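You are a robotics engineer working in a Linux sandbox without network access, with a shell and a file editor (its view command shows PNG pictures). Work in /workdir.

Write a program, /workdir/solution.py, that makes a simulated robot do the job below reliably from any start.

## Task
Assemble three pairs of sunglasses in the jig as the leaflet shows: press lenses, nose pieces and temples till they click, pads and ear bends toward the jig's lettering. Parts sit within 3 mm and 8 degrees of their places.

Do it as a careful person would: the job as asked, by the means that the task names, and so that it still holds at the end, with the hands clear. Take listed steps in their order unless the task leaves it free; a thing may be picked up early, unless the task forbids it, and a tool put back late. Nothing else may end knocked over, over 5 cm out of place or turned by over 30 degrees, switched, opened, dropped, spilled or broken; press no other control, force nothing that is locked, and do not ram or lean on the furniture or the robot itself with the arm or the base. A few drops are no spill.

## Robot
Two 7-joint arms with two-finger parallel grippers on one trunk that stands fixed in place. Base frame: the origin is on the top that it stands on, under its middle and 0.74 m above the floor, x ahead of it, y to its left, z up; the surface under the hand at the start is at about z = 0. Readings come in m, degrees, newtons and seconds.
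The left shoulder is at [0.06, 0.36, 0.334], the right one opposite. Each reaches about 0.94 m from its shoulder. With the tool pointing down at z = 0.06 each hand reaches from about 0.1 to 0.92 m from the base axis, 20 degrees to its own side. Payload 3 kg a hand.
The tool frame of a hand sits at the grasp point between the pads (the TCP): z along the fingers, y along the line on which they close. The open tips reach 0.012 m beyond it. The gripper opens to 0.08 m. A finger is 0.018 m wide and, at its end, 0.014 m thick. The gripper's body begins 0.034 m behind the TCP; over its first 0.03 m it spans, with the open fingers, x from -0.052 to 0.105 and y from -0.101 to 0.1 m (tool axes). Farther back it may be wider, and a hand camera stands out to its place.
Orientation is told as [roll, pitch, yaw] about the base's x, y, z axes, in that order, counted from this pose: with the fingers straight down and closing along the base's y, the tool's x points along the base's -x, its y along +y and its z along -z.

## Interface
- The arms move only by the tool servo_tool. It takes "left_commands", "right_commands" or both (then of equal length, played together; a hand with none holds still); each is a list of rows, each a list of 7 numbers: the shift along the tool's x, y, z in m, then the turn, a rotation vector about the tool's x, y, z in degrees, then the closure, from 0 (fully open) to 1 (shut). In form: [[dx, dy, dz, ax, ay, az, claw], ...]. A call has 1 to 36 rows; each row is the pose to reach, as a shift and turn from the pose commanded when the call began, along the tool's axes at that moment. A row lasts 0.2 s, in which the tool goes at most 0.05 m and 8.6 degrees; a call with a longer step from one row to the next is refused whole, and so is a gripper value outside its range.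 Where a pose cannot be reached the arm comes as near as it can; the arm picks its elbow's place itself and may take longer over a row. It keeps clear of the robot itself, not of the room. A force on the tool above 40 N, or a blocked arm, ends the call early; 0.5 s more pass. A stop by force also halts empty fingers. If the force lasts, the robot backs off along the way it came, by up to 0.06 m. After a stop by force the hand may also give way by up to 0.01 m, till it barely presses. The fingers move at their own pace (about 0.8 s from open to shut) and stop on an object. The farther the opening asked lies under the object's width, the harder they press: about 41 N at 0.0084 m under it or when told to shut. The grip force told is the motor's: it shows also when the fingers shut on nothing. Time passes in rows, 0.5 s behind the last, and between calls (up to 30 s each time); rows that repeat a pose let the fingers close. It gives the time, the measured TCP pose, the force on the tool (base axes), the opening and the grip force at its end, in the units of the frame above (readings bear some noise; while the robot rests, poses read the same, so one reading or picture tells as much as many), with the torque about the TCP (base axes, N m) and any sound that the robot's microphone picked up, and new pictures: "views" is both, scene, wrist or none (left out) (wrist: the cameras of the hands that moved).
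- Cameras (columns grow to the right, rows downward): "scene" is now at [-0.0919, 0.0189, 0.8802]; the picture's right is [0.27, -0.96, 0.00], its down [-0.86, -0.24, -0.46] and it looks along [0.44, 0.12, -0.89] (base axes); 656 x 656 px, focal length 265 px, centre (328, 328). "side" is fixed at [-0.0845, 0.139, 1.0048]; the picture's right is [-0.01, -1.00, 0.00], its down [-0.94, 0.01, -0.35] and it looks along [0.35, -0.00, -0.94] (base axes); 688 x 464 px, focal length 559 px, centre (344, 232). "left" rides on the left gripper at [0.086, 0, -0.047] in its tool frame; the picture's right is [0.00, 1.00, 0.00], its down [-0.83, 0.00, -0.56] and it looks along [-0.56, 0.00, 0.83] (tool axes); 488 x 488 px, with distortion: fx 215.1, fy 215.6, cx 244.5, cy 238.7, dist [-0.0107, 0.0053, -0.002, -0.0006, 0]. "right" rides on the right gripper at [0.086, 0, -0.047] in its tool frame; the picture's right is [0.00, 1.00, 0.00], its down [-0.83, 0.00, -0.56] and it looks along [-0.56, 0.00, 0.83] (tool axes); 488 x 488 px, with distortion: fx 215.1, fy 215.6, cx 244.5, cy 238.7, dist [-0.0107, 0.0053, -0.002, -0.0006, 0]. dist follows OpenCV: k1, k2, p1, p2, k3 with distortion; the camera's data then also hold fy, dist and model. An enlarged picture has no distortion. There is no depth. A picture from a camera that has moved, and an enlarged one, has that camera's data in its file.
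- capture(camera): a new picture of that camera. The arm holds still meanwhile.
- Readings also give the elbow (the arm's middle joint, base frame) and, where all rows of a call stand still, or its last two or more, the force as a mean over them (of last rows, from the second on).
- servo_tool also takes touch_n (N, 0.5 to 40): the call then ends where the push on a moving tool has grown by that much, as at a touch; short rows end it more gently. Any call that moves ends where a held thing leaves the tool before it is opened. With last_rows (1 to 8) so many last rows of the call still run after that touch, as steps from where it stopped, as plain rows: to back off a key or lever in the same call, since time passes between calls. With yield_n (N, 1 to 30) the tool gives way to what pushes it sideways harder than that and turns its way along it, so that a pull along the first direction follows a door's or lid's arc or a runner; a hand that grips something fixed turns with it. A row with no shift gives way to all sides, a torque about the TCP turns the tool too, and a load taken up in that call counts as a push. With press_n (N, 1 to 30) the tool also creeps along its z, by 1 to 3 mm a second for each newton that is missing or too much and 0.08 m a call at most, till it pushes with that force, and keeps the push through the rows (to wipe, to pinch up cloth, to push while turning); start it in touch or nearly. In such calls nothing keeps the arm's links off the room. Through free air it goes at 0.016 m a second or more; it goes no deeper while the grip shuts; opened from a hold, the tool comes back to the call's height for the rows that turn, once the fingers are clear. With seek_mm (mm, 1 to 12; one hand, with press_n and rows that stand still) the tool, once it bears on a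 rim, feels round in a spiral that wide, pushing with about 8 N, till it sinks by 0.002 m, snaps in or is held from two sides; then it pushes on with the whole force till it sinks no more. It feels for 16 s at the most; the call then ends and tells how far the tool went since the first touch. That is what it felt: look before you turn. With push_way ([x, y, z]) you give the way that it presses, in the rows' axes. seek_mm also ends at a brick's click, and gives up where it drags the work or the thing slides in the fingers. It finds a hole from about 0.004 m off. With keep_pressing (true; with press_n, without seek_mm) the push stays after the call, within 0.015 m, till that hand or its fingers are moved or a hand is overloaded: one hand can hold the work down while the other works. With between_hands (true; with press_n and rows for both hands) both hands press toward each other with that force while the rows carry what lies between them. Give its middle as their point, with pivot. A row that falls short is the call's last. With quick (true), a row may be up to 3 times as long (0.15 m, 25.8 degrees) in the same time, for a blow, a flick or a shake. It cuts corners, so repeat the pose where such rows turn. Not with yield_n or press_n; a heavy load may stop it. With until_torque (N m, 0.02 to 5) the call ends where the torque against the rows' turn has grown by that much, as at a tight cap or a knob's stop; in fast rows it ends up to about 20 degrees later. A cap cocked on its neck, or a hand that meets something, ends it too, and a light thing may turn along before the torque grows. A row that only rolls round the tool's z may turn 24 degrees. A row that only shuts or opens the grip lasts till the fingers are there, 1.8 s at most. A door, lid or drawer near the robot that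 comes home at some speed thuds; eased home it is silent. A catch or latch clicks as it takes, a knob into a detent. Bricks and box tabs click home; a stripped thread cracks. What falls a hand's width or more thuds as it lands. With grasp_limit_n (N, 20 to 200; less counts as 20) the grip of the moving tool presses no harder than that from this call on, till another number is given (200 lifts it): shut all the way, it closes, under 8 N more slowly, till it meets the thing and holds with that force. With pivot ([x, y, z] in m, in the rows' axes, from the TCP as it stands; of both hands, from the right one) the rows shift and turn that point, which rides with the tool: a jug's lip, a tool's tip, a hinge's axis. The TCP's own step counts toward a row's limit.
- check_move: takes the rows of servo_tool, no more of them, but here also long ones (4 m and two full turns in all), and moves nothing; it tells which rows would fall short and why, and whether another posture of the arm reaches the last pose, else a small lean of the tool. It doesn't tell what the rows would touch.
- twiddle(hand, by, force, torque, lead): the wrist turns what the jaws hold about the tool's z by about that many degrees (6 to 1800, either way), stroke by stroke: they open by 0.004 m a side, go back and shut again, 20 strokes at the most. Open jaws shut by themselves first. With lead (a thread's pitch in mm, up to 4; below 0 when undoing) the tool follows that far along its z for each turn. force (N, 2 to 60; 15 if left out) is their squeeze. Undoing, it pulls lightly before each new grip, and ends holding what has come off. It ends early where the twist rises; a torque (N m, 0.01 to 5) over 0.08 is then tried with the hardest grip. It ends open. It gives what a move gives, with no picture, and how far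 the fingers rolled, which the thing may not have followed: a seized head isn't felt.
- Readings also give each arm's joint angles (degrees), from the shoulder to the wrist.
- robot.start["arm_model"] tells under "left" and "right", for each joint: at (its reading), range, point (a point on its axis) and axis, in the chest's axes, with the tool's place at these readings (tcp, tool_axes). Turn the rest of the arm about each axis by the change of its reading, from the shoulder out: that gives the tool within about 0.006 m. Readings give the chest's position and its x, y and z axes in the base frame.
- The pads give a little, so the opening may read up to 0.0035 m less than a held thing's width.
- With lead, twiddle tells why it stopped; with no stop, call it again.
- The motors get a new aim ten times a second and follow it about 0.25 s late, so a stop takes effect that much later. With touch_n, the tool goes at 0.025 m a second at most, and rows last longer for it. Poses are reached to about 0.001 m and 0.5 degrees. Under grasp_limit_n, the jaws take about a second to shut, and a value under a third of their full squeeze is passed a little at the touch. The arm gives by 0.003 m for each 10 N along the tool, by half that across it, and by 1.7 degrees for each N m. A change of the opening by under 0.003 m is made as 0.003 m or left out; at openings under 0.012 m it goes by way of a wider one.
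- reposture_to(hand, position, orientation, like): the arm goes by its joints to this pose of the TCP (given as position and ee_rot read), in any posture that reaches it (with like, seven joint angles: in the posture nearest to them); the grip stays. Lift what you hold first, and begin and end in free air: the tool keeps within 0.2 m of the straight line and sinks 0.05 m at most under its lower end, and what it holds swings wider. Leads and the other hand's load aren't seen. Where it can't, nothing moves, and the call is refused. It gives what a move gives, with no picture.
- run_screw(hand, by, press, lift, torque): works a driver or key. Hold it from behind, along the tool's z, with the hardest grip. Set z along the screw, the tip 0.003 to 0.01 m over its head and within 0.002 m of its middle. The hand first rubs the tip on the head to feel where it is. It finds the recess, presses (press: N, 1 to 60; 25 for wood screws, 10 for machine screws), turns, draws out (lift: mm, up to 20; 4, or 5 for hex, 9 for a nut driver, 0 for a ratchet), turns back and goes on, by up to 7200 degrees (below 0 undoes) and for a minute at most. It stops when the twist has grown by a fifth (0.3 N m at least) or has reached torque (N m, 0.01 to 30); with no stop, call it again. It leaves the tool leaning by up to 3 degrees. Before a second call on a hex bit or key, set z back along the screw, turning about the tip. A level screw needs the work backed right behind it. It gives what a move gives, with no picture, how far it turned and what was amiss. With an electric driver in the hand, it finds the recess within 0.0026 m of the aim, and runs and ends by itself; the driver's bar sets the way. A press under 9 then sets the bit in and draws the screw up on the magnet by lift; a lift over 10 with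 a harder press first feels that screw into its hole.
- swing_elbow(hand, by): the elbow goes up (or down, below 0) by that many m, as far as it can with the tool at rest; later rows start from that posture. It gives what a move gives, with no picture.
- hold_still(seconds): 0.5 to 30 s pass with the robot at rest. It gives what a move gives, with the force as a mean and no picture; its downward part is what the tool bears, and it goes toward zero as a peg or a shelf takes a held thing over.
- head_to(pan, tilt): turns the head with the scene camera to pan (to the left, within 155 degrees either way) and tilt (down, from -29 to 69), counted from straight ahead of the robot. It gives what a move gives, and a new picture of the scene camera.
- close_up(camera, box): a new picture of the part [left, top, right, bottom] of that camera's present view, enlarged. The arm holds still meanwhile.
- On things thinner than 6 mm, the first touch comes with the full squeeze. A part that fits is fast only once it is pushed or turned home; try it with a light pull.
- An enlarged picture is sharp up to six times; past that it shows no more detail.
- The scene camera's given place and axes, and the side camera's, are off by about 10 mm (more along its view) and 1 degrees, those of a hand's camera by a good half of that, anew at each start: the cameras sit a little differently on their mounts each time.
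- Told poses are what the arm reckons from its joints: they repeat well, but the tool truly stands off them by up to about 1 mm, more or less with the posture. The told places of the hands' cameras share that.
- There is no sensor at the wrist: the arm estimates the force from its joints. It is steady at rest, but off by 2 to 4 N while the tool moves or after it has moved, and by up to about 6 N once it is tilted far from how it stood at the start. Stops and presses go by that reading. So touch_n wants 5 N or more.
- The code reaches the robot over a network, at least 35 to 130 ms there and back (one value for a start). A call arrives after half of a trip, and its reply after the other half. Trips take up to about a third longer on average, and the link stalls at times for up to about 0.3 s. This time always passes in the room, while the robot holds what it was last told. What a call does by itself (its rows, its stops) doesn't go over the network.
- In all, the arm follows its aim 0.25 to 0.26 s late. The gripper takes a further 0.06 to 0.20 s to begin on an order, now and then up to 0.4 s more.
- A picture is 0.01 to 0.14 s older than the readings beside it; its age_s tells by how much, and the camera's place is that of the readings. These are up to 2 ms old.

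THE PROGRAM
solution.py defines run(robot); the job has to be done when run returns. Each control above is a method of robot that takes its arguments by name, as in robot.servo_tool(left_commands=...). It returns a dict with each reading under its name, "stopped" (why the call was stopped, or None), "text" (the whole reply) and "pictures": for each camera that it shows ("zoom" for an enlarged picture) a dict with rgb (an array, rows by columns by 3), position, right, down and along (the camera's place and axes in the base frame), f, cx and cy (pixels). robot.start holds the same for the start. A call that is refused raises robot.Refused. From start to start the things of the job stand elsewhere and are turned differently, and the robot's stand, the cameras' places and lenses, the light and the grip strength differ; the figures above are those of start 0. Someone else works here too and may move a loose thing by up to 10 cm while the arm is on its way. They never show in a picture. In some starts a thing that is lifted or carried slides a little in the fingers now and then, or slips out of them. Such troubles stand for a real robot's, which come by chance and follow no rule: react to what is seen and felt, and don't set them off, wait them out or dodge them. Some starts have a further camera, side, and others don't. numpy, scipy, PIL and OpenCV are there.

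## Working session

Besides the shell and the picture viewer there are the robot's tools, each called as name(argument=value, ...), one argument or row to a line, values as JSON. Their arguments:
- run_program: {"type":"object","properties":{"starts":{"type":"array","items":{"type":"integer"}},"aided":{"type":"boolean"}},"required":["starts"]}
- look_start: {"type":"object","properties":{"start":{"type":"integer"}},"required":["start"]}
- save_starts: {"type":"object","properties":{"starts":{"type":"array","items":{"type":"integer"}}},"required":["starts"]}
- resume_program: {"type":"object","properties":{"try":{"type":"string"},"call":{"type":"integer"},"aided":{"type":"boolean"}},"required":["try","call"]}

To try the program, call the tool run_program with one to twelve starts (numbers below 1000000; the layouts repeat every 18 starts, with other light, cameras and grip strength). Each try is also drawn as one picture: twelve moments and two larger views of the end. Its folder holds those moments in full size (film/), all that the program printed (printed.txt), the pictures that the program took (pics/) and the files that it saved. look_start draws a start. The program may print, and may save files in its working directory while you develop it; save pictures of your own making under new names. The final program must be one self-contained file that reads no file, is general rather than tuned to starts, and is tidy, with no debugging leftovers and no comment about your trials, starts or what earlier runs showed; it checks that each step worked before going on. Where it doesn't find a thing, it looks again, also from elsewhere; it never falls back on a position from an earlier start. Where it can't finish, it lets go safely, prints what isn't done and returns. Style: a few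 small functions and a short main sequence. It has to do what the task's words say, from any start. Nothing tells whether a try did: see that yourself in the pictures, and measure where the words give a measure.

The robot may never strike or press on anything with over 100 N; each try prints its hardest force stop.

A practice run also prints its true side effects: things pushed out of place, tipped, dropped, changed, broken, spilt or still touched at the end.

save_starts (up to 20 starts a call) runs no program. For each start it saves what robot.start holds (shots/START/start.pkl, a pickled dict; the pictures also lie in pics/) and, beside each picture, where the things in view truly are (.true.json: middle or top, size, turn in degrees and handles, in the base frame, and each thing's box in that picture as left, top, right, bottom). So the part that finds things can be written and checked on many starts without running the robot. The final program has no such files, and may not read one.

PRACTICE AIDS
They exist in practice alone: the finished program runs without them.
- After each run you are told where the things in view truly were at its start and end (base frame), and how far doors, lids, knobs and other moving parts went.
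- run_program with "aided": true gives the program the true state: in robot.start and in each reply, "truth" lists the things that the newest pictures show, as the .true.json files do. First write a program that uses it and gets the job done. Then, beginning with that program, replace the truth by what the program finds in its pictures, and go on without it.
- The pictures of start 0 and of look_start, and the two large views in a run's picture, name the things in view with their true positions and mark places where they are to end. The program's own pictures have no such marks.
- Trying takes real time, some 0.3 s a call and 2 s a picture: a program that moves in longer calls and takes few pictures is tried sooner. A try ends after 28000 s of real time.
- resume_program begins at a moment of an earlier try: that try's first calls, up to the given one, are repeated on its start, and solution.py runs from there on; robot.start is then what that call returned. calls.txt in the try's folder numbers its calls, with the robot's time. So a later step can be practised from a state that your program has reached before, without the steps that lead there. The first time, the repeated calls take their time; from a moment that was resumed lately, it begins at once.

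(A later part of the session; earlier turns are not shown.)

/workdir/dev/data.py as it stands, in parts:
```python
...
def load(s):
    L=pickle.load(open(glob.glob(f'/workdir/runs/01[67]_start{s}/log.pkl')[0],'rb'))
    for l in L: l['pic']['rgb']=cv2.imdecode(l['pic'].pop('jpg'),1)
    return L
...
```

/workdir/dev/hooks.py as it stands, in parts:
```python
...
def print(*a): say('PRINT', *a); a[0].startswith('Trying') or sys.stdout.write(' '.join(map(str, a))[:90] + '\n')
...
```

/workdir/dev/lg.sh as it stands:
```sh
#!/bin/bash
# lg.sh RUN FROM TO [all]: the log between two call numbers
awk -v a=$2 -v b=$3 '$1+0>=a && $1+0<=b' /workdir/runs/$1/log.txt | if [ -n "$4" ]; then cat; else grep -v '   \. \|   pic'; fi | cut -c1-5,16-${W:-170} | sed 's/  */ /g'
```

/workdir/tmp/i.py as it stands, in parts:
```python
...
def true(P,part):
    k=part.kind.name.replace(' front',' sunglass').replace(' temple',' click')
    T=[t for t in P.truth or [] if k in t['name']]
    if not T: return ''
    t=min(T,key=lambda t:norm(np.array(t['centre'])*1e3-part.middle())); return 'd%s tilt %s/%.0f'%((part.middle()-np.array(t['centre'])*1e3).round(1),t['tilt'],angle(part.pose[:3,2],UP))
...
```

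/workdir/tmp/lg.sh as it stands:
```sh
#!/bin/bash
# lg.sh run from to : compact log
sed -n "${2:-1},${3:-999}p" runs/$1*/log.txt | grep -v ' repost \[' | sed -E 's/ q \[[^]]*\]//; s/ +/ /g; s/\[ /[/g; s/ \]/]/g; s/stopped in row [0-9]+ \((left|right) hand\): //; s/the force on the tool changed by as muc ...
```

```bash
cd /workdir && ls runs | tr '\n' ' '; echo; for r in runs/*_start19 runs/*_start1; do echo $r; [ -f $r/log.txt ] && grep -m3 "plan cream front" $r/log.txt | cut -c1-200;  [ -f $r/log.txt ] && grep -m2 "sight cream front" $r/log.txt | cut -c1-200; done; python - <<'E'
import json,glob
for s in (1,37):
    T=json.load(open(glob.glob(f'/workdir/shots/{s}/pics/*scene.true.json')[0]))
    T=T if isinstance(T,list) else T.get('things',T)
    print(s,[(t['name'][:12],t['centre']) for t in T if 'front' in t['name'] or 'nose' in t['name']])
E
```

```text
002_start0 003_start2 004_start2 005_start0 005_start14 005_start3 006_start7 007_start7 008_start7 009_start7 010_start7 011_start7 012_start7 013_start7 014_start7 015_start10 015_start8 016_start0 016_start1 016_start2 016_start3 016_start4 016_start5 016_start6 016_start7 016_start8 017_start10 017_start11 017_start12 017_start13 017_start14 017_start15 017_start16 017_start17 017_start9 018_start7 019_start7 020_start3 020_start7 021_start8 022_start18 022_start19 022_start20 022_start23 022_start24 022_start26 022_start27 022_start29 022_start31 022_start33 022_start34 022_start35 023_start18 023_start20 023_start21 023_start22 023_start23 023_start28 024_start18 024_start19 024_start20 024_start21 024_start22 024_start23 024_start24 024_start25 024_start28 024_start29 024_start34 024_start35 025_start12 025_start14 025_start23 025_start24 025_start25 025_start26 025_start27 025_start29 025_start31 025_start33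 025_start34 025_start35 026_start26 027_start26 028_start14 030_start36 030_start37 030_start38 030_start39 030_start40 030_start41 030_start42 030_start43 030_start44 030_start45 030_start47 030_start52 
runs/022_start19
 113   187   39   sight cream front [39] 0.14 [-137.6  286.1   14.3][ -8.4 -11.2   5.4] TRUE d[  0.5 -68.4  11.9] tilt 10
 121   199   40   sight cream front [40, 41] 0.15 0.14 [-139.3  289.7    4. ][ -1.  -13.1   2.8] TRUE d[ -1.3 -65.5   1.7] tilt 10
runs/024_start19
 123   216   71  plan cream front left cost 3.8 open 24 pick [-129.4  422.9   22.8][-9.3 10.  84.7] put [-64.   67.5  36.8][ 0. 10. 90.]
 113   206   63   sight cream front [41] 0.15 0.12 [-141.7  290.9    3.9][-6.9 -4.  -0.5] TRUE d[ -2.4 -63.5   1.2] tilt 10
 119   213   65   sight cream front [44] 0.53 0.48 [-139.2  356.     3.2][-0.3 -8.1 -3.5] TRUE d[-0.3  0.9  0.5] tilt 10
runs/016_start1
1 [('black sungla', [0.397, 0.026, 0.022]), ('red sunglass', [0.205, 0.12, 0.006]), ('cream sungla', [0.225, 0.375, 0.009]), ('nose piece', [0.199, -0.21, 0.005]), ('nose piece', [0.499, -0.336, 0.005])]
37 [('black sungla', [0.397, 0.026, 0.022]), ('red sunglass', [0.205, 0.12, 0.006]), ('cream sungla', [0.225, 0.375, 0.009]), ('nose piece', [0.199, -0.21, 0.005]), ('nose piece', [0.499, -0.336, 0.005])]
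```

```bash
cd /workdir && W=170 dev/lg.sh 030_start37 395 470 all | grep -v ' pic ' | sed 's/hardest press of base.*N//' | cut -c1-170 | tail -62
```

```text
 406 . repos l [580.2 481.2 215.1] [-52 -15 54] F [-2 1 0] w24.5 q[-82 7 66 140 101 28 -64]  
 407 . repos l [433.1 486. 162.7] [-37 -5 72] F [-1 1 0] w24.5 q[-124 21 107 153 127 0 -79]  
 408 . repos l [270.9 427.9 199.3] [-19 4 78] F [0 0 0] w24.5 q[-155 38 138 166 153 -30 -93]  
 409 . repos l [243.3 443.8 156.8] [-10 9 81] F [-2 0 -1] w24.5 q[-148 25 118 162 160 -29 -109]  
 410 . repos l [245.2 440.1 106.6] [-9 10 81] F [-1 0 0] w24.5 q[-124 24 96 164 149 -20 -96]  
 411 . repos l [241.2 443.8 63.3] [-9 10 81] F [-1 -1 0] w24.5 q[-101 21 74 164 140 -11 -88]  
 412 fit cream front [85] [-138.7 356.3 2.7][ 0.5 -8.3 -7.1] d [ 0.7 -0.8 0.2 0.1 -0. 0.2] sup 0.63
 413 . servo l [241.4 442.9 63.5] [-9 10 81] F [-1 0 0] w24.5  
 414 . servo l {'touch_n': 8} [241.4 443.3 41.9] [-8 9 81] F [0 0 0] w24.5  
 415 . servo l {'touch_n': 6} [241.3 443.2 23.7] [-8 9 81] F [0 0 1] w24.5  
 416 . servo l {'grasp_limit_n': 22} [241.2 443.2 23.6] [-8 9 81] F [0 0 1] w12.2  
 417 . servo l [241.7 443. 64.3] [-8 9 81] F [-1 0 0] w12.2  
 418 REFUSED reposture_to it found no way there; nothing moved {'position': array([0.2, 0.5, 0.1]), 'like': array([-63.3, -6.9, 32.2, 163.8, 148.9, -20.1,
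 419 . repos l [239. 469.4 109. ] [-7 4 85] F [-1 0 -2] w12.2 q[-130 21 105 165 140 -20 -82]  
 420 . repos l [217.4 497.4 151.8] [-2 -4 89] F [-1 0 0] w12.2 q[-155 21 130 166 142 -30 -81]  
 421 . repos l [455. 547.3 167.7] [-32 -10 79] F [-2 -1 0] w12.2 q[-117 8 99 149 113 1 -57]  
 422 . repos l [634.7 433. 303.6] [-48 -10 52] F [-1 0 -1] w12.2 q[-72 -3 62 133 80 31 -28]  
 423 . repos l [618.4 263.5 492.7] [-40 -8 24] F [-1 0 -1] w12.2 q[-31 -14 29 117 48 60 0]  
 424 . repos l [427.6 143.5 491.2] [-10 2 -42] F [0 0 0] w12.2 q[ 4 -23 18 117 16 90 -22]  
 425 . repos l [401.2 13. 273.4] [-18 17 16] F [ 0 -1 -1] w12.2 q[ 29 -8 10 139 35 48 35]  
 426 . repos l [301.6 88.8 77.3] [ 0 10 90] F [-1 1 0] w12.2 q[ 52 6 4 162 53 6 94]  
 427 fit JIG [86] [-0.1 0.3 -0.4][0.1 0.1 0.3] d [-0.1 0.3 -0.4 0.1 0.1 0.3] sup 0.33
 428 fit cream front [87] [-71.6 0.1 58.3][-0.3 0.2 0.1] d [ 0.1 -0.6 0.6 -0.5 0.2 -0. ] sup 0.60
 428 fit cream front [87] [-71.6 0.1 58.3][-0.3 0.2 0.2] d [ 0.1 -0.6 0.6 -0.5 0.2 0. ] sup 0.60
 428 HOLD cream front [-0.5 0.2 -0.1 0.2 -0.5 0. ]
 429 . servo l [301.5 88.4 77.8] [ 0 10 90] F [-1 1 0] w12.2  
 430 . servo l {'touch_n': 8} [301.4 88.8 48. ] [ 0 9 90] F [-2 1 0] w12.2  
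 431 . servo l {'touch_n': 6} [301.4 87.8 36.2] [ 0 9 90] F [-2 0 0] w12.2  STOP l changed by as much 
 431 GAP cream front 4.1
 432 . servo l [301.5 89. 77.6] [ 0 9 90] F [-1 -1 -1] w12.2  
 433 fit JIG [88] [ 0.3 -0.1 -0.4][-0. -0. 0.2] d [ 0.3 -0.1 -0.4 -0. -0. 0.2] sup 0.40
 434 fit cream front [89] [-71.2 0.4 57.8][0.2 0.4 0.1] d [ 0.6 -0. -0.2 0.1 0.1 0.1] sup 0.60
 434 fit cream front [89] [-71.2 0.5 57.8][0.2 0.5 0.1] d [ 0.6 -0. -0.2 0. 0.2 0.1] sup 0.59
 434 HOLD cream front [-0. 0.5 -0.2 0. 0.1 0.1]
 435 . servo l [300.5 89.7 77.4] [ 0 10 90] F [-1 0 -1] w12.2  
 436 . servo l {'touch_n': 8} [300.3 89.2 48.4] [ 0 10 90] F [-1 0 -1] w12.2  
 437 . servo l {'touch_n': 6} [300.5 88.3 36.9] [ 0 10 90] F [-1 -1 0] w12.2  STOP l changed by as much 
 437 GAP cream front 4.8
 438 . servo l [300.5 89.3 77.8] [ 0 10 90] F [0 1 0] w12.2  
 439 fit JIG [90] [ 0.3 -0.2 -0.4][ 0.1 -0. 0.2] d [ 0.3 -0.2 -0.4 0.1 -0. 0.2] sup 0.34
 440 fit cream front [91] [-72.1 0.6 58.5][-0.2 -0.1 0.2] d [-0. -0. 0.1 -0. 0.1 0.1] sup 0.57
 440 fit cream front [91] [-72.1 0.6 58.4][-0.2 -0.1 0.1] d [-0.1 0. 0. -0. 0.2 0. ] sup 0.60
 440 HOLD cream front [-0. -0.1 0.1 0.1 -0. 0.1]
 441 . servo l [300.5 89.3 77.7] [ 0 10 90] F [0 1 0] w12.2  
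 442 . servo l {'touch_n': 8} [300.4 89.1 48.1] [ 0 10 90] F [0 1 1] w12.2  
 443 . servo l {'touch_n': 6} [300.7 88.2 36.4] [ 0 10 90] F [ 0 -1 1] w12.2  STOP l changed by as much 
 443 GAP cream front 4.3
 444 . servo l [300.7 88.8 78. ] [ 0 10 90] F [-1 0 -1] w12.2  
 444 PRINT Trying again: a cream front does not go down.
 445 . servo l [300.5 89. 97.9] [ 0 10 90] F [-1 0 0] w12.2  
 446 . repos l [454.4 264.1 189.1] [-27 9 88] F [-1 1 0] w12.2 q[ 31 -9 -3 161 80 -5 37]  
 447 REFUSED reposture_to it found no way there; nothing moved {'position': array([0.4, 0.5, 0.2]), 'like': array([ 3. , -19.3, -1. , 157.8, 120.1, -16.6,
 448 REFUSED reposture_to it found no way there; nothing moved {'position': array([0.4, 0.4, 0.2]), 'like': array([ 22.3, -13.1, -13.3, 156.6, 119.8, -16.9,
 449 REFUSED reposture_to it found no way there; nothing moved {'position': array([0.4, 0.3, 0.3]), 'like': array([ 13.3, -20.8, 10.6, 157.2, 119.8, -16.9,
 450 . repos l [570. 284.7 316.5] [-44 10 68] F [ 0 1 -2] w12.2 q[ 10 -14 2 146 73 15 17]  
 451 REFUSED reposture_to it found no way there; nothing moved {'position': array([0.5, 0.5, 0.3]), 'like': array([-33.3, -10.7, 26.8, 147.9, 116.6, -6.8,
 451 PRINT Stopped: the left arm found no way.
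 451 PRINT Not done: cream front of the cream pair, cream temple of the cream pair, cream temple of the cream pair, red temple of the red pair, red temple of t
 452 . repos l [575.8 210. 486.2] [-47 -1 30] F [-2 0 -1] w12.2 q[ 9 -20 -1 128 48 49 12]  
 453 . repos l [491.3 247.7 602.2] [-26 -8 4] F [-2 0 -1] w12.2 q[ 5 -25 -1 110 24 84 6]  
 454 . repos l [349.9 359.5 699.4] [0 0 0] F [-1 0 0] w12.2 q[ 0 -31 0 92 0 119 0]  
 454 END
```

```bash
cd /workdir && W=170 dev/lg.sh 030_start39 640 720 all | grep -v ' pic ' | sed 's/hardest press of base.*N//' | cut -c1-170 | tail -50
```

```text
 651 fit red temple [149, 148] [ 6.3 73.4 70.7][ 2.1 1.1 -0.2] d [-2.1 6.4 0.6 2.1 1.1 -0. ] sup 0.35
 651 HOLD red temple [ 0.1 -1. 4.2 0.3 2.1 1. ]
 652 . servo r [373. -6.4 133. ] [-10 80 81] F [ 0 -4 -3] w6.7 
 653 . servo r {'touch_n': 8} [373.2 -6.8 102.9] [-9 80 81] F [ 1 -4 -4] w6.7 
 654 . servo r {'touch_n': 6} [372.8 -6.3 88.5] [-8 80 82] F [ 0 -4 -2] w6.4 STOP l changed by as much as was asked; the commanded pose now lies on the 
 654 GAP red temple 1.4
 655 . servo r {'press_n': 12} [372.9 -5.4 87.1] [-8 80 82] F [-2 -3 13] w6.4 heard: snap 
 656 . servo r [372.8 -5.9 87.2] [-8 80 82] F [ 0 -3 3] w6.4 
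 657 . servo r [372.7 -5.8 87.2] [-8 80 82] F [ 0 -4 -3] w6.7 
 658 . servo r [372.6 -6.2 87.5] [-8 80 82] F [ 0 -3 -3] w19.8 
 659 . servo r [372.7 -6.2 132. ] [-8 80 82] F [ 1 -5 -2] w19.8 
 659 DONE red temple [ 8. 66.5 25.4][-0. 0. 0.]
 659 WORK black temple black (80, 66.5, 25.4)
 659 plan black temple right cost 0.5 open 22 pick [ 99.6 348.8 126. ][-0.1 2.8 90. ] put [ 72. 66.5 143.4][ 0. -0. 180.]
 660 . repos r [405.6 122.4 101. ] [ 5 41 93] F [ 0 -2 -1] w19.8 q[ 59 49 1 79 -17 92 -25] 
 661 . repos r [465.6 268.9 166.3] [ 0 3 90] F [ 1 -2 -1] w19.8 q[ 57 48 1 69 -3 65 -31] 
 662 . servo r [465.6 268.7 166.2] [ 0 3 90] F [ 1 -2 -1] w22.8 
 663 fit black temple [150] [101.5 335.2 13.6][ -0.4 -3.1 -90.9] d [ 0.1 1.7 0.1 -0.5 -0.2 -0.9] sup 0.23
 664 . servo r [468.5 268.7 166.2] [ 0 3 89] F [ 2 -1 0] w22.8 
 665 . servo r {'touch_n': 8} [468.3 268.7 144.5] [ 0 3 89] F [ 2 -2 -3] w22.8 
 666 . servo r {'touch_n': 6} [468.1 268.9 126.3] [ 0 3 89] F [ 3 -2 0] w22.8 
 667 . servo r {'grasp_limit_n': 200} [467.8 268.5 126.6] [ 0 4 89] F [ 2 -4 1] w4.1 
 668 . servo r [467.6 269.4 166.4] [ 0 3 89] F [ 2 -1 -1] w4.1 
 669 . repos r [480.2 139.8 188.1] [ 1 1 135] F [ 2 -2 -1] w4.1 q[ 47 28 3 101 -3 52 -83] 
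 670 . repos r [437. -13.9 184.2] [ 0 0 180] F [ 0 -2 -1] w4.1 q[ 40 7 3 134 0 39 -137] 
 671 fit JIG [151] [0.1 0.3 0.2][-0. 0. 0.1] d [ 0.1 0.3 0.2 -0. 0. 0.1] sup 0.57
 672 . repos l [480.4 230.9 492.6] [ -7 -8 -50] F [-3 0 1] w20.0 q[ 14 -24 -1 120 10 80 -39] 
 673 . repos l [443.6 146.4 263.7] [ 0 -15 -90] F [2 0 1] w20.0 q[ 26 -16 0 149 20 42 -79] 
 675 . repos l [478.9 230.3 492.9] [ -6 -8 -51] F [-2 -2 2] w20.0 q[ 14 -24 -1 120 10 81 -39] 
 676 . repos l [350. 359.3 700.1] [0 0 0] F [-1 0 1] w20.0 q[ 0 -31 0 92 0 119 0] 
 676 fit JIG [152] [-1.3 1.2 -0.6][ 0.1 -0. -0.1] d [-1.3 1.2 -0.6 0.1 -0. -0.1] sup 0.48
 677 fit black temple [153, 152] [77.3 65.5 70.5][-1. 0.5 0.4] d [-1.5 -0.5 -0.2 -1. 0.5 0.6] sup 0.43
 677 fit black temple [153, 152] [77.2 65.5 69.5][-1. 0.6 0.6] d [-1.6 -0.5 -1.2 -1. 0.6 0.7] sup 0.50
 677 HOLD black temple [ 0.6 1.3 -0.1 1. 0.5 0.6]
 678 . servo r [438.9 -14.9 184.2] [ -1 1 179] F [ 0 -2 -1] w4.1 
 679 . servo r {'touch_n': 8} [439.1 -14.7 155.4] [ -1 1 179] F [ 1 -1 1] w4.1 
 680 . servo r {'touch_n': 6} [439.4 -14. 141. ] [ -1 1 179] F [0 0 2] w4.1 STOP l changed by as much as was asked; the commanded pose now lies on the 
 680 GAP black temple 1.8
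 681 . servo r {'press_n': 12} [439.9 -13.1 140.5] [ -1 0 179] F [-3 -1 12] w4.1 
 682 . servo r {'press_n': 18} [440. -12.6 139.7] [ -1 0 179] F [-4 -2 19] w4.1 heard: snap 
 683 . servo r [439.7 -13.3 139.8] [ -1 1 179] F [-1 0 6] w4.1 
 684 . servo r [439.6 -13.3 139.8] [ -1 0 179] F [ 1 0 -1] w4.4 
 685 . servo r [439.6 -13.4 139.7] [ -1 0 179] F [ 1 0 -1] w22.3 
 686 . servo r [439.3 -14. 180.8] [ -1 0 179] F [ 0 -1 1] w22.3 
 687 . servo r [439.3 -13.9 183.9] [ -1 1 179] F [ 0 -1 1] w22.3 
 687 DONE black temple [80. 66.5 25.4][0. 0. 0.]
 687 PRINT All three pairs are assembled.
 688 . repos r [ 523. -181.5 460.9] [-1 0 89] F [ 2 -1 -1] w22.3 q[ 19 -12 2 114 0 78 -68] 
 689 . repos r [ 349.3 -360.3 699.9] [0 0 0] F [1 0 0] w22.3 q[ 0 -31 0 92 0 119 0] 
 689 END
```

```bash
cd /workdir && ls runs/030_start39/film; tail -12 runs/030_start39/calls.txt | cut -c1-200; python - <<'E'
import cv2,numpy as np
a=cv2.imread('/workdir/runs/030_start39/film.png'); print(a.shape)
cv2.imwrite('/workdir/tmp/a.png',a[600:])
E
```

```text
00_0s.png
01_50s.png
02_89s.png
03_150s.png
04_227s.png
05_324s.png
06_445s.png
07_612s.png
08_801s.png
09_986s.png
10_1153s.png
11_1308s.png
676 1287.3 s servo_tool
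677 1289.8 s servo_tool
678 1293.5 s servo_tool
679 1295.0 s servo_tool
680 1296.4 s servo_tool
681 1298.0 s servo_tool
682 1299.4 s servo_tool
683 1300.6 s servo_tool
684 1302.6 s servo_tool
685 1303.6 s servo_tool
686 1306.0 s reposture_to
687 1308.4 s reposture_to
(1000, 1280, 3)
```

View /workdir/tmp/a.png

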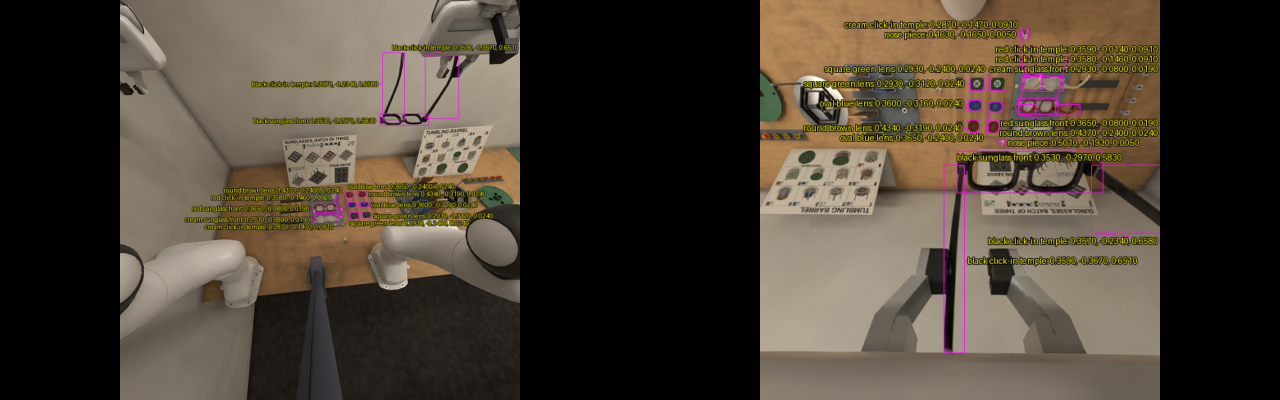

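```bash
cd /workdir && cp solution.py tmp/solution_030.py && cat > solution.py <<'E'
import numpy as np, cv2
def run(robot):
    ims=[]
    def pic():
        ims.append(cv2.resize(robot.close_up(camera='right',box=[164,120,324,280])['pictures']['zoom']['rgb'],(420,420)))
    def go(rows,**k):
        r=robot.servo_tool(right_commands=rows,**k); print(np.round(np.array(r['right_position'])*1e3,1),r['right_contact_force'],r['right_gripper_width'],r['right_finger_force'])
    pic()
    go([[0,0,0,0,0,0,1-4.1/80]]*2); pic()
    go([[0,0,0,0,0,0,1-12/80]]*2); pic()
    go([[0,0,0,0,0,0,1-22/80]]*2); pic()
    go([[0,0,-.004,0,0,0,1-22/80]]*2); pic()
    go([[0,0,-.008,0,0,0,1-22/80]]*2); pic()
    cv2.imwrite('/workdir/tmp/a.png',np.vstack([np.hstack(ims[:3]),np.hstack(ims[3:])])[:,:,::-1])
E
```

```text
(no output)
```

resume_program(
  try="030_start39",
  call=681,
)

```text
start 39: the program ran to its end; ended at 1300 s after 11 calls; force stops 0; side effects: none; picture: runs/031_start39/film.png
truly, at the start (base frame, m): black sunglass front middle [0.26, 0.025, 0.012], turned -180.0 degrees; red sunglass front middle [0.28, -0.064, 0.019], turned -165.0 degrees; cream sunglass front middle [0.177, 0.204, 0.006], turned 105.0 degrees; square green lens middle [0.293, -0.24, 0.024], turned -90.0 degrees; black click-in temple middle [0.385, 0.273, 0.078], turned -180.0 degrees; square green lens middle [0.293, -0.312, 0.024], turned -90.0 degrees; black click-in temple middle [0.345, 0.273, 0.078], turned -180.0 degrees; nose piece middle [0.163, -0.165, 0.005], turned -71.0 degrees; round brown lens middle [0.437, -0.24, 0.024], turned -90.0 degrees; red click-in temple middle [0.305, 0.273, 0.078], turned -180.0 degrees; round brown lens middle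 [0.434, -0.319, 0.024], turned -89.0 degrees; red click-in temple middle [0.265, 0.273, 0.078], turned -180.0 degrees; nose piece middle [0.501, -0.193, 0.005], turned 49.0 degrees; oval blue lens middle [0.365, -0.24, 0.024], turned -90.0 degrees; cream click-in temple middle [0.465, 0.273, 0.078], turned -180.0 degrees; oval blue lens middle [0.36, -0.316, 0.024], turned -93.0 degrees
truly, at the end (base frame, m): black sunglass front middle [0.437, -0.08, 0.019], turned -90.0 degrees; red sunglass front middle [0.365, -0.08, 0.019], turned -90.0 degrees; cream sunglass front middle [0.293, -0.08, 0.019], turned -90.0 degrees; square green lens middle [0.293, -0.24, 0.024], turned -90.0 degrees; black click-in temple middle [0.431, -0.146, 0.091], turned -91.0 degrees; square green lens middle [0.293, -0.312, 0.024], turned -90.0 degrees; black click-in temple middle [0.386, 0.059, 0.007], turned -114.0 degrees; nose piece middle [0.163, -0.165, 0.005], turned -71.0 degrees; round brown lens middle [0.437, -0.24, 0.024], turned -90.0 degrees; red click-in temple middle [0.359, -0.146, 0.091], turned -91.0 degrees; round brown lens middle [0.434, -0.319, 0.024], turned -89.0 degrees; red click-in temple middle [0.252, 0.179, 0.006], turned 173.0 degrees; nose piece middle [0.501, -0.193, 0.005], turned 49.0 degrees; oval blue lens middle [0.365, -0.24, 0.024], turned -90.0 degrees; cream click-in temple middle [0.286, -0.147, 0.091], turned -90.0 degrees; oval blue lens middle [0.36, -0.316, 0.024], turned -93.0 degrees
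[438.7 -14.2 106.8] [0.5, 0.2, 0.0] 0.0039 0.1
[438.7 -14.3 106.8] [0.5, 0.2, 0.1] 0.012 0.0
[438.7 -14.3 106.8] [0.4, 0.1, 0.1] 0.0221 0.1
[438.7 -14.4 110.6] [1.0, -0.5, -0.2] 0.0221 0.0
[438.3 -15.3 118.8] [0.9, 0.0, 0.4] 0.0221 0.1
```

```bash
cd /workdir && cp tmp/solution_030.py solution.py && python - <<'E'
import cv2,numpy as np
a=cv2.imread('/workdir/runs/030_start39/film.png')[600:]
b=cv2.resize(a[200:400,860:1060],None,fx=3,fy=3,interpolation=cv2.INTER_CUBIC)
c=cv2.resize(a[0:150,360:510],None,fx=4,fy=4,interpolation=cv2.INTER_CUBIC)
cv2.imwrite('/workdir/tmp/a.png',np.hstack([b,c]))
E
grep -h "grasp_limit_n': 200" runs/0{24,25,30}*/log.txt | grep -o " w[0-9.]*" | sort | uniq -c | sort -k2 | tr '\n' ' '
```

```text
      1  w0.0       1  w3.5       1  w3.6       3  w3.8       1  w4.0       1  w4.1       1  w4.2      14  w4.3      22  w4.4      19  w4.5       5  w4.6       3  w4.8       2  w5.1       3  w5.3       1  w6.7       1  w6.9       1  w7.6 
```

View /workdir/tmp/a.png

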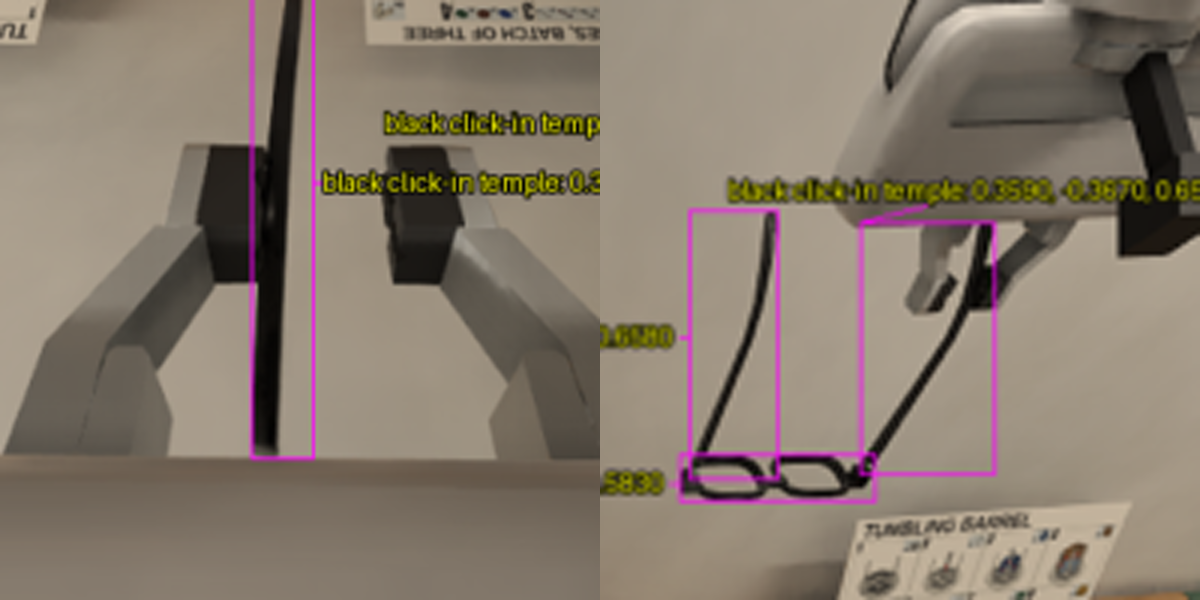

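```bash
cd /workdir && W=170 dev/lg.sh 030_start44 358 400 all | grep -v ' pic \|repos' | cut -c1-170;  W=170 dev/lg.sh 030_start44 788 809 all | grep -v ' pic \|repos' | cut -c1-170
```

```text
 358 sight nose piece [104, 105] 0.30 0.29 0.29 0.28 0.28 0.28 0.13 0.13 0.12 0.12 0.11 0.10 0.10 0.10 0.10 0.10 0.10 0.10 0.09 0.09 0.09 0.09 0.08 0.08 0.07
 358 SEARCHED missing []
 358 WORK nose piece red (8, 0, 23.8)
 363 sight nose piece [106, 107] 0.53 0.52 0.51 0.51 0.50 0.50 0.50 0.50 0.49 0.49 0.49 0.44 0.44 0.44 0.31 0.30 0.30 0.29 0.26 0.24 0.22 0.20 0.16 0.13 0.10
 363 plan nose piece left cost 1.0 open 30 pick [ -49.3 -394.7 15.6][ -0.1 39.9 136.1] put [-2.7 -0.9 39.2][ -0. 40. 162.4]
 368 . servo l [ 313.2 -474.8 229.6] [ 0 40 136] F [0 0 0] w52.3 
 370 . servo l [ 314.1 -474.6 143.4] [ 0 40 136] F [-1 0 1] w29.3 
 371 fit nose piece [108] [ -37.3 -398.8 4.9][ 1.5 0.1 -26.5] d [ 2. 0.7 -0.3 1.3 0. -0.2] sup 0.60
 372 . servo l [ 315.8 -475.9 143.4] [ -2 40 135] F [-1 0 1] w29.3 
 373 . servo l {'touch_n': 8} [ 316. -476. 68.6] [ -2 40 135] F [-1 1 1] w29.3 left hand out of reach, approached as far as the arm can: row 20 (row
 374 . servo l {'touch_n': 6} [ 315.9 -476. 68.7] [ -2 40 135] F [-1 1 1] w29.3 left hand out of reach, approached as far as the arm can: row 3 (row 
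 375 . servo l [ 315.9 -476. 68.7] [ -2 40 135] F [-1 1 1] w29.3 
 376 . servo l [ 315.9 -476. 68.7] [ -2 40 135] F [-1 1 1] w29.3 
 377 . servo l [ 316.1 -475.7 143.9] [ -2 40 135] F [-1 0 -1] w29.3 
 377 PRINT Trying again: the fingers missed a nose piece.
 378 . servo l [ 315.6 -475.7 163.9] [ -2 40 135] F [-1 0 -1] w29.3 
 378 WORK nose piece red (8, 0, 23.8)
 386 sight nose piece [109, 110] 0.52 0.52 0.51 0.51 0.50 0.50 0.49 0.49 0.49 0.48 0.48 0.48 0.44 0.42 0.31 0.30 0.28 0.27 0.27 0.26 0.20 0.20 0.12 0.11 0.10
 386 plan nose piece left cost 1.0 open 30 pick [ -49.4 -394.5 16.4][ 0.1 39.8 136.1] put [-2.7 -0.9 39.2][ -0. 40. 162.4]
 391 . servo l [ 313.5 -475. 230. ] [ 0 40 136] F [-1 -1 2] w29.3 
 393 fit nose piece [111] [ -37.6 -399.1 5.8][ 1.2 0.2 -26.4] d [ 2. 0.2 -0.1 1.2 -0. -0.1] sup 0.60
 394 . servo l [ 315.6 -475.5 144.6] [ -1 40 135] F [-1 1 0] w29.3 
 395 . servo l {'touch_n': 8} [ 315.5 -476.3 69.1] [ -1 40 135] F [-1 0 1] w29.3 left hand out of reach, approached as far as the arm can: row 20 (row
 396 . servo l {'touch_n': 6} [ 315.7 -475.7 65.8] [ -1 40 135] F [ 0 -1 0] w29.3 left hand out of reach, approached as far as the arm can: row 4 (row 
 397 . servo l [ 315.7 -475.7 65.8] [ -1 40 135] F [ 0 -1 1] w29.3 
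 398 . servo l [ 315.7 -475.7 65.8] [ -1 40 135] F [ 0 -1 1] w29.3 
 399 . servo l [ 316. -476.8 145. ] [ -1 40 135] F [-1 1 -1] w29.3 
 399 PRINT Trying again: the fingers missed a nose piece.
 400 . servo l [ 316.3 -476.4 165.6] [ -1 40 135] F [-1 0 -1] w29.3 
 400 WORK nose piece black (80, 0, 23.8)
 788 . servo l [372.4 -80.8 86. ] [ 0 0 20] F [0 0 0] w0.0 
 788 PRESSED nose piece True
 788 DONE nose piece [ 8. 0. 23.8][0. 0. 0.]
 788 WORK nose piece cream (-64, 0, 23.8)
 796 sight nose piece [177, 178] 0.54 0.54 0.53 0.52 0.52 0.52 0.52 0.51 0.50 0.50 0.48 0.48 0.43 0.42 0.29 0.29 0.28 0.27 0.25 0.25 0.20 0.19 0.15 0.12 0.09
 796 plan nose piece left cost 1.0 open 30 pick [ -49.4 -394.6 15.4][ 0.1 39.1 136.1] put [-74.7 -0.9 39.2][ -0. 40. 162.4]
 801 . servo l [ 313.9 -475.5 230. ] [ 0 39 136] F [-1 0 1] w0.0 
 803 . servo l [ 314.4 -475.5 143.6] [ 0 39 136] F [-2 0 2] w30.0 
 804 fit nose piece [179] [ -37.4 -398.8 4.8][ 1.4 1. -26.5] d [ 2. 0.7 0. 1.2 0.1 -0.1] sup 0.59
 805 . servo l [ 316.1 -475.9 143.8] [ -1 39 135] F [-2 0 2] w30.0 
 806 . servo l {'touch_n': 8} [ 316.3 -476.3 72.8] [ -1 39 135] F [-1 1 1] w30.0 left hand out of reach, approached as far as the arm can: row 19 (row
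 807 . servo l {'touch_n': 6} [ 316.4 -476.2 72. ] [ -1 39 135] F [0 1 2] w30.0 left hand out of reach, approached as far as the arm can: row 3 (row 3: 
 808 . servo l [ 316.3 -475.7 143.7] [ -1 39 135] F [-1 1 1] w30.0 
 808 PRINT Trying again: the fingers missed a nose piece.
 809 . servo l [ 316.5 -475.6 164.2] [ -1 39 135] F [-1 1 1] w30.0 
 809 WORK nose piece cream (-64, 0, 23.8)
```

```bash
cd /workdir && grep "^ 373\|^ 370\|^ 368" runs/030_start44/log.txt | cut -c1-420; grep -h "out of reach" runs/0{24,25,30}*/log.txt | grep -o "(row [0-9]*: [^;]*" | sed 's/row [0-9]*//' | sort | uniq -c | sort -rn | head; grep -h "REFUSED" runs/0{24,25,30}*/log.txt | cut -c18-80 | sort | uniq -c | sort -rn | head
```

```text
 368   710  206    . servo l  [ 313.2 -474.8  229.6] [  0  40 136] F [0 0 0] w52.3   
 370   713  206    . servo l  [ 314.1 -474.6  143.4] [  0  40 136] F [-1  0  1] w29.3   
 373   721  206    . servo l {'touch_n': 8} [ 316.  -476.    68.6] [ -2  40 135] F [-1  1  1] w29.3  left hand out of reach, approached as far as the arm can: row 20 (row 20: the arm would meet the robot's body; short by 0.004 m and 0.0 degrees) 
     70 (: the arm would meet the robot's body
     24 (: the arm would meet the other arm
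      1 (: joint 7 at its end (1 is at the shoulder)
    190   REFUSED reposture_to it found no way there; nothing moved {'p
```

```bash
cd /workdir && W=190 dev/lg.sh 030_start47 829 1030 | grep -v 'fit JIG\|HOLD' | sed -E 's/( 0\.[0-9][0-9]){2}( 0\.[0-9][0-9])+/ ../' | cut -c1-190
```

```text
 829 DONE red temple [ 8. -66.5 25.4][-0. 0. 0.]
 829 WORK red temple red (8, 66.5, 25.4)
 829 plan red temple right cost 0.2 open 22 pick [-61.1 344.8 119. ][-0.3 -6.8 89.1] put [ 4.5 66.5 137.2][ 0. -10. 180.]
 832 fit red temple [175] [-60.7 336.3 12.6][ 0.3 -3.2 -90.5] d [-1. 0. 0.1 0. 0. 0.5] sup 0.90
 839 PRINT Trying again: a red temple slipped out of the fingers.
 845 fit cream temple [176, 177] [-98.8 335. 12.4][ -0.2 -2.8 -89.6] d [ 0. 1.2 -0.1 -0.1 0.2 0.4] sup 0.07
 845 fit cream temple [176, 177] [-59.6 334.5 12.7][ 0.1 -2.4 -89.8] d [0.5 0.4 0.2 0.2 0.6 0.2] sup 0.07
 845 fit cream temple [176, 177] [-20. 335.3 12.6][ 0.5 -3. -90.3] d [-0.2 0. 0.1 0.5 0. -0.3] sup 0.29
 845 fit cream temple [176, 177] [ 20. 335.3 12.5][ 0.5 -3. -89.9] d [-0.3 0. 0. 0.5 0. 0.1] sup 0.32
 845 fit cream temple [176, 177] [ 60.1 335. 12.5][ 0.5 -2.6 -89.9] d [0. 0.1 0. 0.5 0.4 0.1] sup 0.07
 845 fit cream temple [176, 177] [ 99.9 335.4 12.6][ 1.4 -3.7 -90. ] d [-0.4 -0.1 0.1 1.4 -0.7 -0. ] sup 0.06
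 845 RACK [('red', 0.28), ('cre', 0.32), ('cre', 0.4), ('nos', 0.26), ('nos', 0.45), ('blu', 0.8), ('gre', 0.62), ('gre', 0.6), ('bro', 0.75), ('bro', 0.55), ('nos', 0.42), ('red'
 847 sight red temple [178] .. [-18.8 179.6 22.1][-93.9 0. 107.8] TRUE d[-5.7 -3.6 4. ] tilt 91
 852 sight red temple [179, 180] .. [-13. 181.3 22.6][-91.1 -35.5 108. ] TRUE d[-0.9 1. -0.1] tilt 91
 852 SEARCHED missing []
 852 WORK red temple red (8, 66.5, 25.4)
 858 sight red temple [181, 182] .. [-12.7 181.3 21.9][-91.2 -36.3 107.9] TRUE d[-0.7 1.3 -1. ] tilt 91
 858 plan red temple None
 858 ASIDE red temple
 858 plan red temple None
 858 ASIDE NUDGE
 865 WORK red temple red (8, 66.5, 25.4)
 870 sight red temple [183, 184] .. [-50.9 168.8 27. ][-101.8 6.1 109.8] TRUE d[ 0. 0.9 -0.7] tilt 102
 870 plan red temple None
 870 ASIDE red temple
 870 plan red temple right cost 4.2 open 20 pick [-127.1 140.8 21.7][ -6.5 -21.7 22.2] put [-191.3 -5.3 18.7][ 0. -10. -90.]
 870 PRINT Trying again: the right arm found no way.
 871 WORK black temple black (80, -66.5, 25.4)
 871 plan black temple right cost 0.2 open 22 pick [-20.9 344.3 119.1][-0.5 -7. 89.8] put [ 76.5 -66.5 137.2][ 0. -10. 180.]
 875 fit black temple [185] [-21.4 336.8 12.6][ -0. -2.9 -90. ] d [-1.5 -1.4 0.1 -0.5 0.1 0.3] sup 0.89
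 889 fit black temple [188, 187] [ 82.1 -66.6 70.9][-0. -0.2 -0.2] d [ 2.5 0.6 0.7 0.1 -0.3 -0.1] sup 0.74
 889 fit black temple [188, 187] [ 82.1 -66.6 70.9][ 0. -0.2 -0.1] d [ 2.5 0.6 0.8 0.1 -0.3 -0. ] sup 0.72
 892 GAP black temple 0.4
 895 DONE black temple [ 80. -66.5 25.4][-0. 0. 0.]
 895 WORK black temple black (80, 66.5, 25.4)
 895 plan black temple right cost 0.5 open 22 pick [ 19. 349.2 124.9][-0.5 3. 90.1] put [ 72. 66.5 143.4][ 0. -0. 180.]
 898 fit black temple [189] [ 18.4 335.1 12.3][ 0. -3.2 -90.1] d [ 0.2 -1.6 -0.2 -0.5 -0.2 -0.2] sup 0.81
 904 PRINT Trying again: a black temple slipped out of the fingers.
 909 fit cream temple [190, 191] [-100. 334.9 12.3][ -0.4 -3.7 -90.3] d [ 0.1 0. -0.2 -0.4 -0.7 -0.3] sup 0.08
 909 fit cream temple [190, 191] [-59.9 335.3 12.5][ -0.4 -3.7 -90.2] d [-0.3 0.1 0.1 -0.4 -0.7 -0.2] sup 0.08
 909 fit cream temple [190, 191] [-20. 335. 12.7][ 2.2 -2.8 -89.7] d [0. 0. 0.2 2.2 0.2 0.3] sup 0.07
 909 fit cream temple [190, 191] [ 19.3 334.7 12.5][ 0.9 -2.3 -90.1] d [ 0.3 -0.7 -0. 0.9 0.7 -0.2] sup 0.10
 909 fit cream temple [190, 191] [ 60. 335.2 12.5][ 0.5 -4. -90.3] d [-0.2 0. 0. 0.5 -1. -0.3] sup 0.08
 909 fit cream temple [190, 191] [100.3 334.7 12.5][ 0.1 -2.5 -89.9] d [0.3 0.3 0. 0.1 0.5 0.1] sup 0.04
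 909 RACK [('red', 0.28), ('cre', 0.32), ('cre', 0.4), ('nos', 0.26), ('nos', 0.45), ('blu', 0.8), ('gre', 0.62), ('gre', 0.6), ('bro', 0.75), ('bro', 0.55), ('nos', 0.42), ('red'
 911 sight black temple [192] .. [127.5 314.1 19.3][ 90.7 -1.9 -82.9] TRUE d[-33.5 95.1 0.3] tilt 104
 916 sight black temple [193, 194] .. [110.4 367.5 -4.3][ 77.2 -1.2 -49.1] TRUE d[-41.3 111.6 -7.6] tilt 104
 920 sight black temple [195, 196] .. [112.2 320. 6.3][ 88.8 23.3 -82. ] TRUE d[-48.6 98.3 -4.7] tilt 104
 922 sight black temple [197] .. [ 46.4 273.8 16.5][96.2 -0.1 58.3] TRUE d[ 0.6 3.2 -8.4] tilt 104
 927 sight black temple [198, 199] .. [ 44.6 268.7 31.5][103.5 -0.1 60.8] TRUE d[-0.5 1. -1.6] tilt 104
 927 SEARCHED missing []
 927 WORK black temple black (80, 66.5, 25.4)
 934 sight black temple [200, 201] .. [ 44.7 268.3 32.2][104.5 6.3 63.1] TRUE d[ 0.2 1.1 -0.4] tilt 104
 934 plan black temple None
 934 ASIDE black temple
 934 plan black temple left cost 4.0 open 20 pick [115.6 231. 23.1][ -6.5 14.5 -28.5] put [ 49.2 433.7 17.9][ 0. -0. -0.]
 937 fit black temple [202] [ 45.4 269.1 32.2][104.3 5.3 62.1] d [ 1.1 -0.5 0.4 -0.1 -0.7 1.2] sup 0.50
 946 fit black temple [204] [-30.7 432.9 45.5][89.1 -0.1 90.9] d [-0.5 -1.6 0. -0.9 1. 0.3] sup 0.39
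 946 fit black temple [204] [-30.7 432.9 45.1][88.9 -1.7 91.1] d [-0.5 -2. 0. -1.1 1.1 1.9] sup 0.58
 949 GAP black temple 0.1
 952 WORK black temple black (80, 66.5, 25.4)
 956 sight black temple [205, 206] .. [-31.1 433.3 2.4][89.9 -2.1 90. ] TRUE d[-0. 1.2 0.3] tilt 90
 956 plan black temple left cost 4.5 open 20 pick [ 49.9 432.9 14.5][ 2.2 19.9 0.8] put [ 80. 78.3 111.4][ 0. -70. -90.]
 958 fit black temple [207] [-31.1 433.2 3.3][90.3 -3. 90.3] d [-0.1 0.7 -0. 0.4 0.2 0.9] sup 0.70
 974 fit black temple [210, 209] [78.8 64.5 71.2][-0.2 0.9 -0.4] d [-0.8 -0.8 1.2 -0.3 0.7 -0.5] sup 0.27
 974 fit black temple [210, 209] [78.7 64.6 71.2][-0.1 0.9 -1.3] d [-0.8 -0.7 1.1 -0.2 0.7 -1.4] sup 0.32
 977 GAP black temple 0.6
 980 DONE black temple [80. 66.5 25.4][0. 0. 0.]
 980 WORK red temple red (8, 66.5, 25.4)
 991 sight red temple [211, 212] .. [-50.3 168.1 27.8][-103.6 11. 108.5] TRUE d[ 0.7 0.3 -0.5] tilt 102
 991 plan red temple None
 991 ASIDE red temple
 991 plan red temple right cost 4.5 open 20 pick [-127.2 140.9 21.1][ 13.1 32.9 -154.3] put [-191.3 -4.8 19.1][-0. 20. 90.]
 996 fit red temple [213] [-51.3 168.1 27.8][-103.4 11.4 108.4] d [ 0.5 0.5 1.1 0.2 -0.1 0.4] sup 0.53
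1008 fit red temple [215] [-193.3 -86.7 46.8][-89.7 -0.4 -1.3] d [-1.9 1. -0.8 0.5 1.1 -0.3] sup 0.57
1008 fit red temple [215] [-193.3 -86.7 46.5][-89.6 0.2 -1.3] d [-1.9 1.2 -0.8 0.6 1.1 0.4] sup 0.58
1011 GAP red temple -0.4
1014 WORK red temple red (8, 66.5, 25.4)
1020 sight red temple [216, 217] .. [-192.9 -88.1 2.5][-91.2 8.2 -0.7] TRUE d[0.1 0.2 1.4] tilt 90
1020 plan red temple None
1020 ASIDE red temple
1020 plan red temple None
1020 ASIDE NUDGE
1027 WORK red temple red (8, 66.5, 25.4)
```

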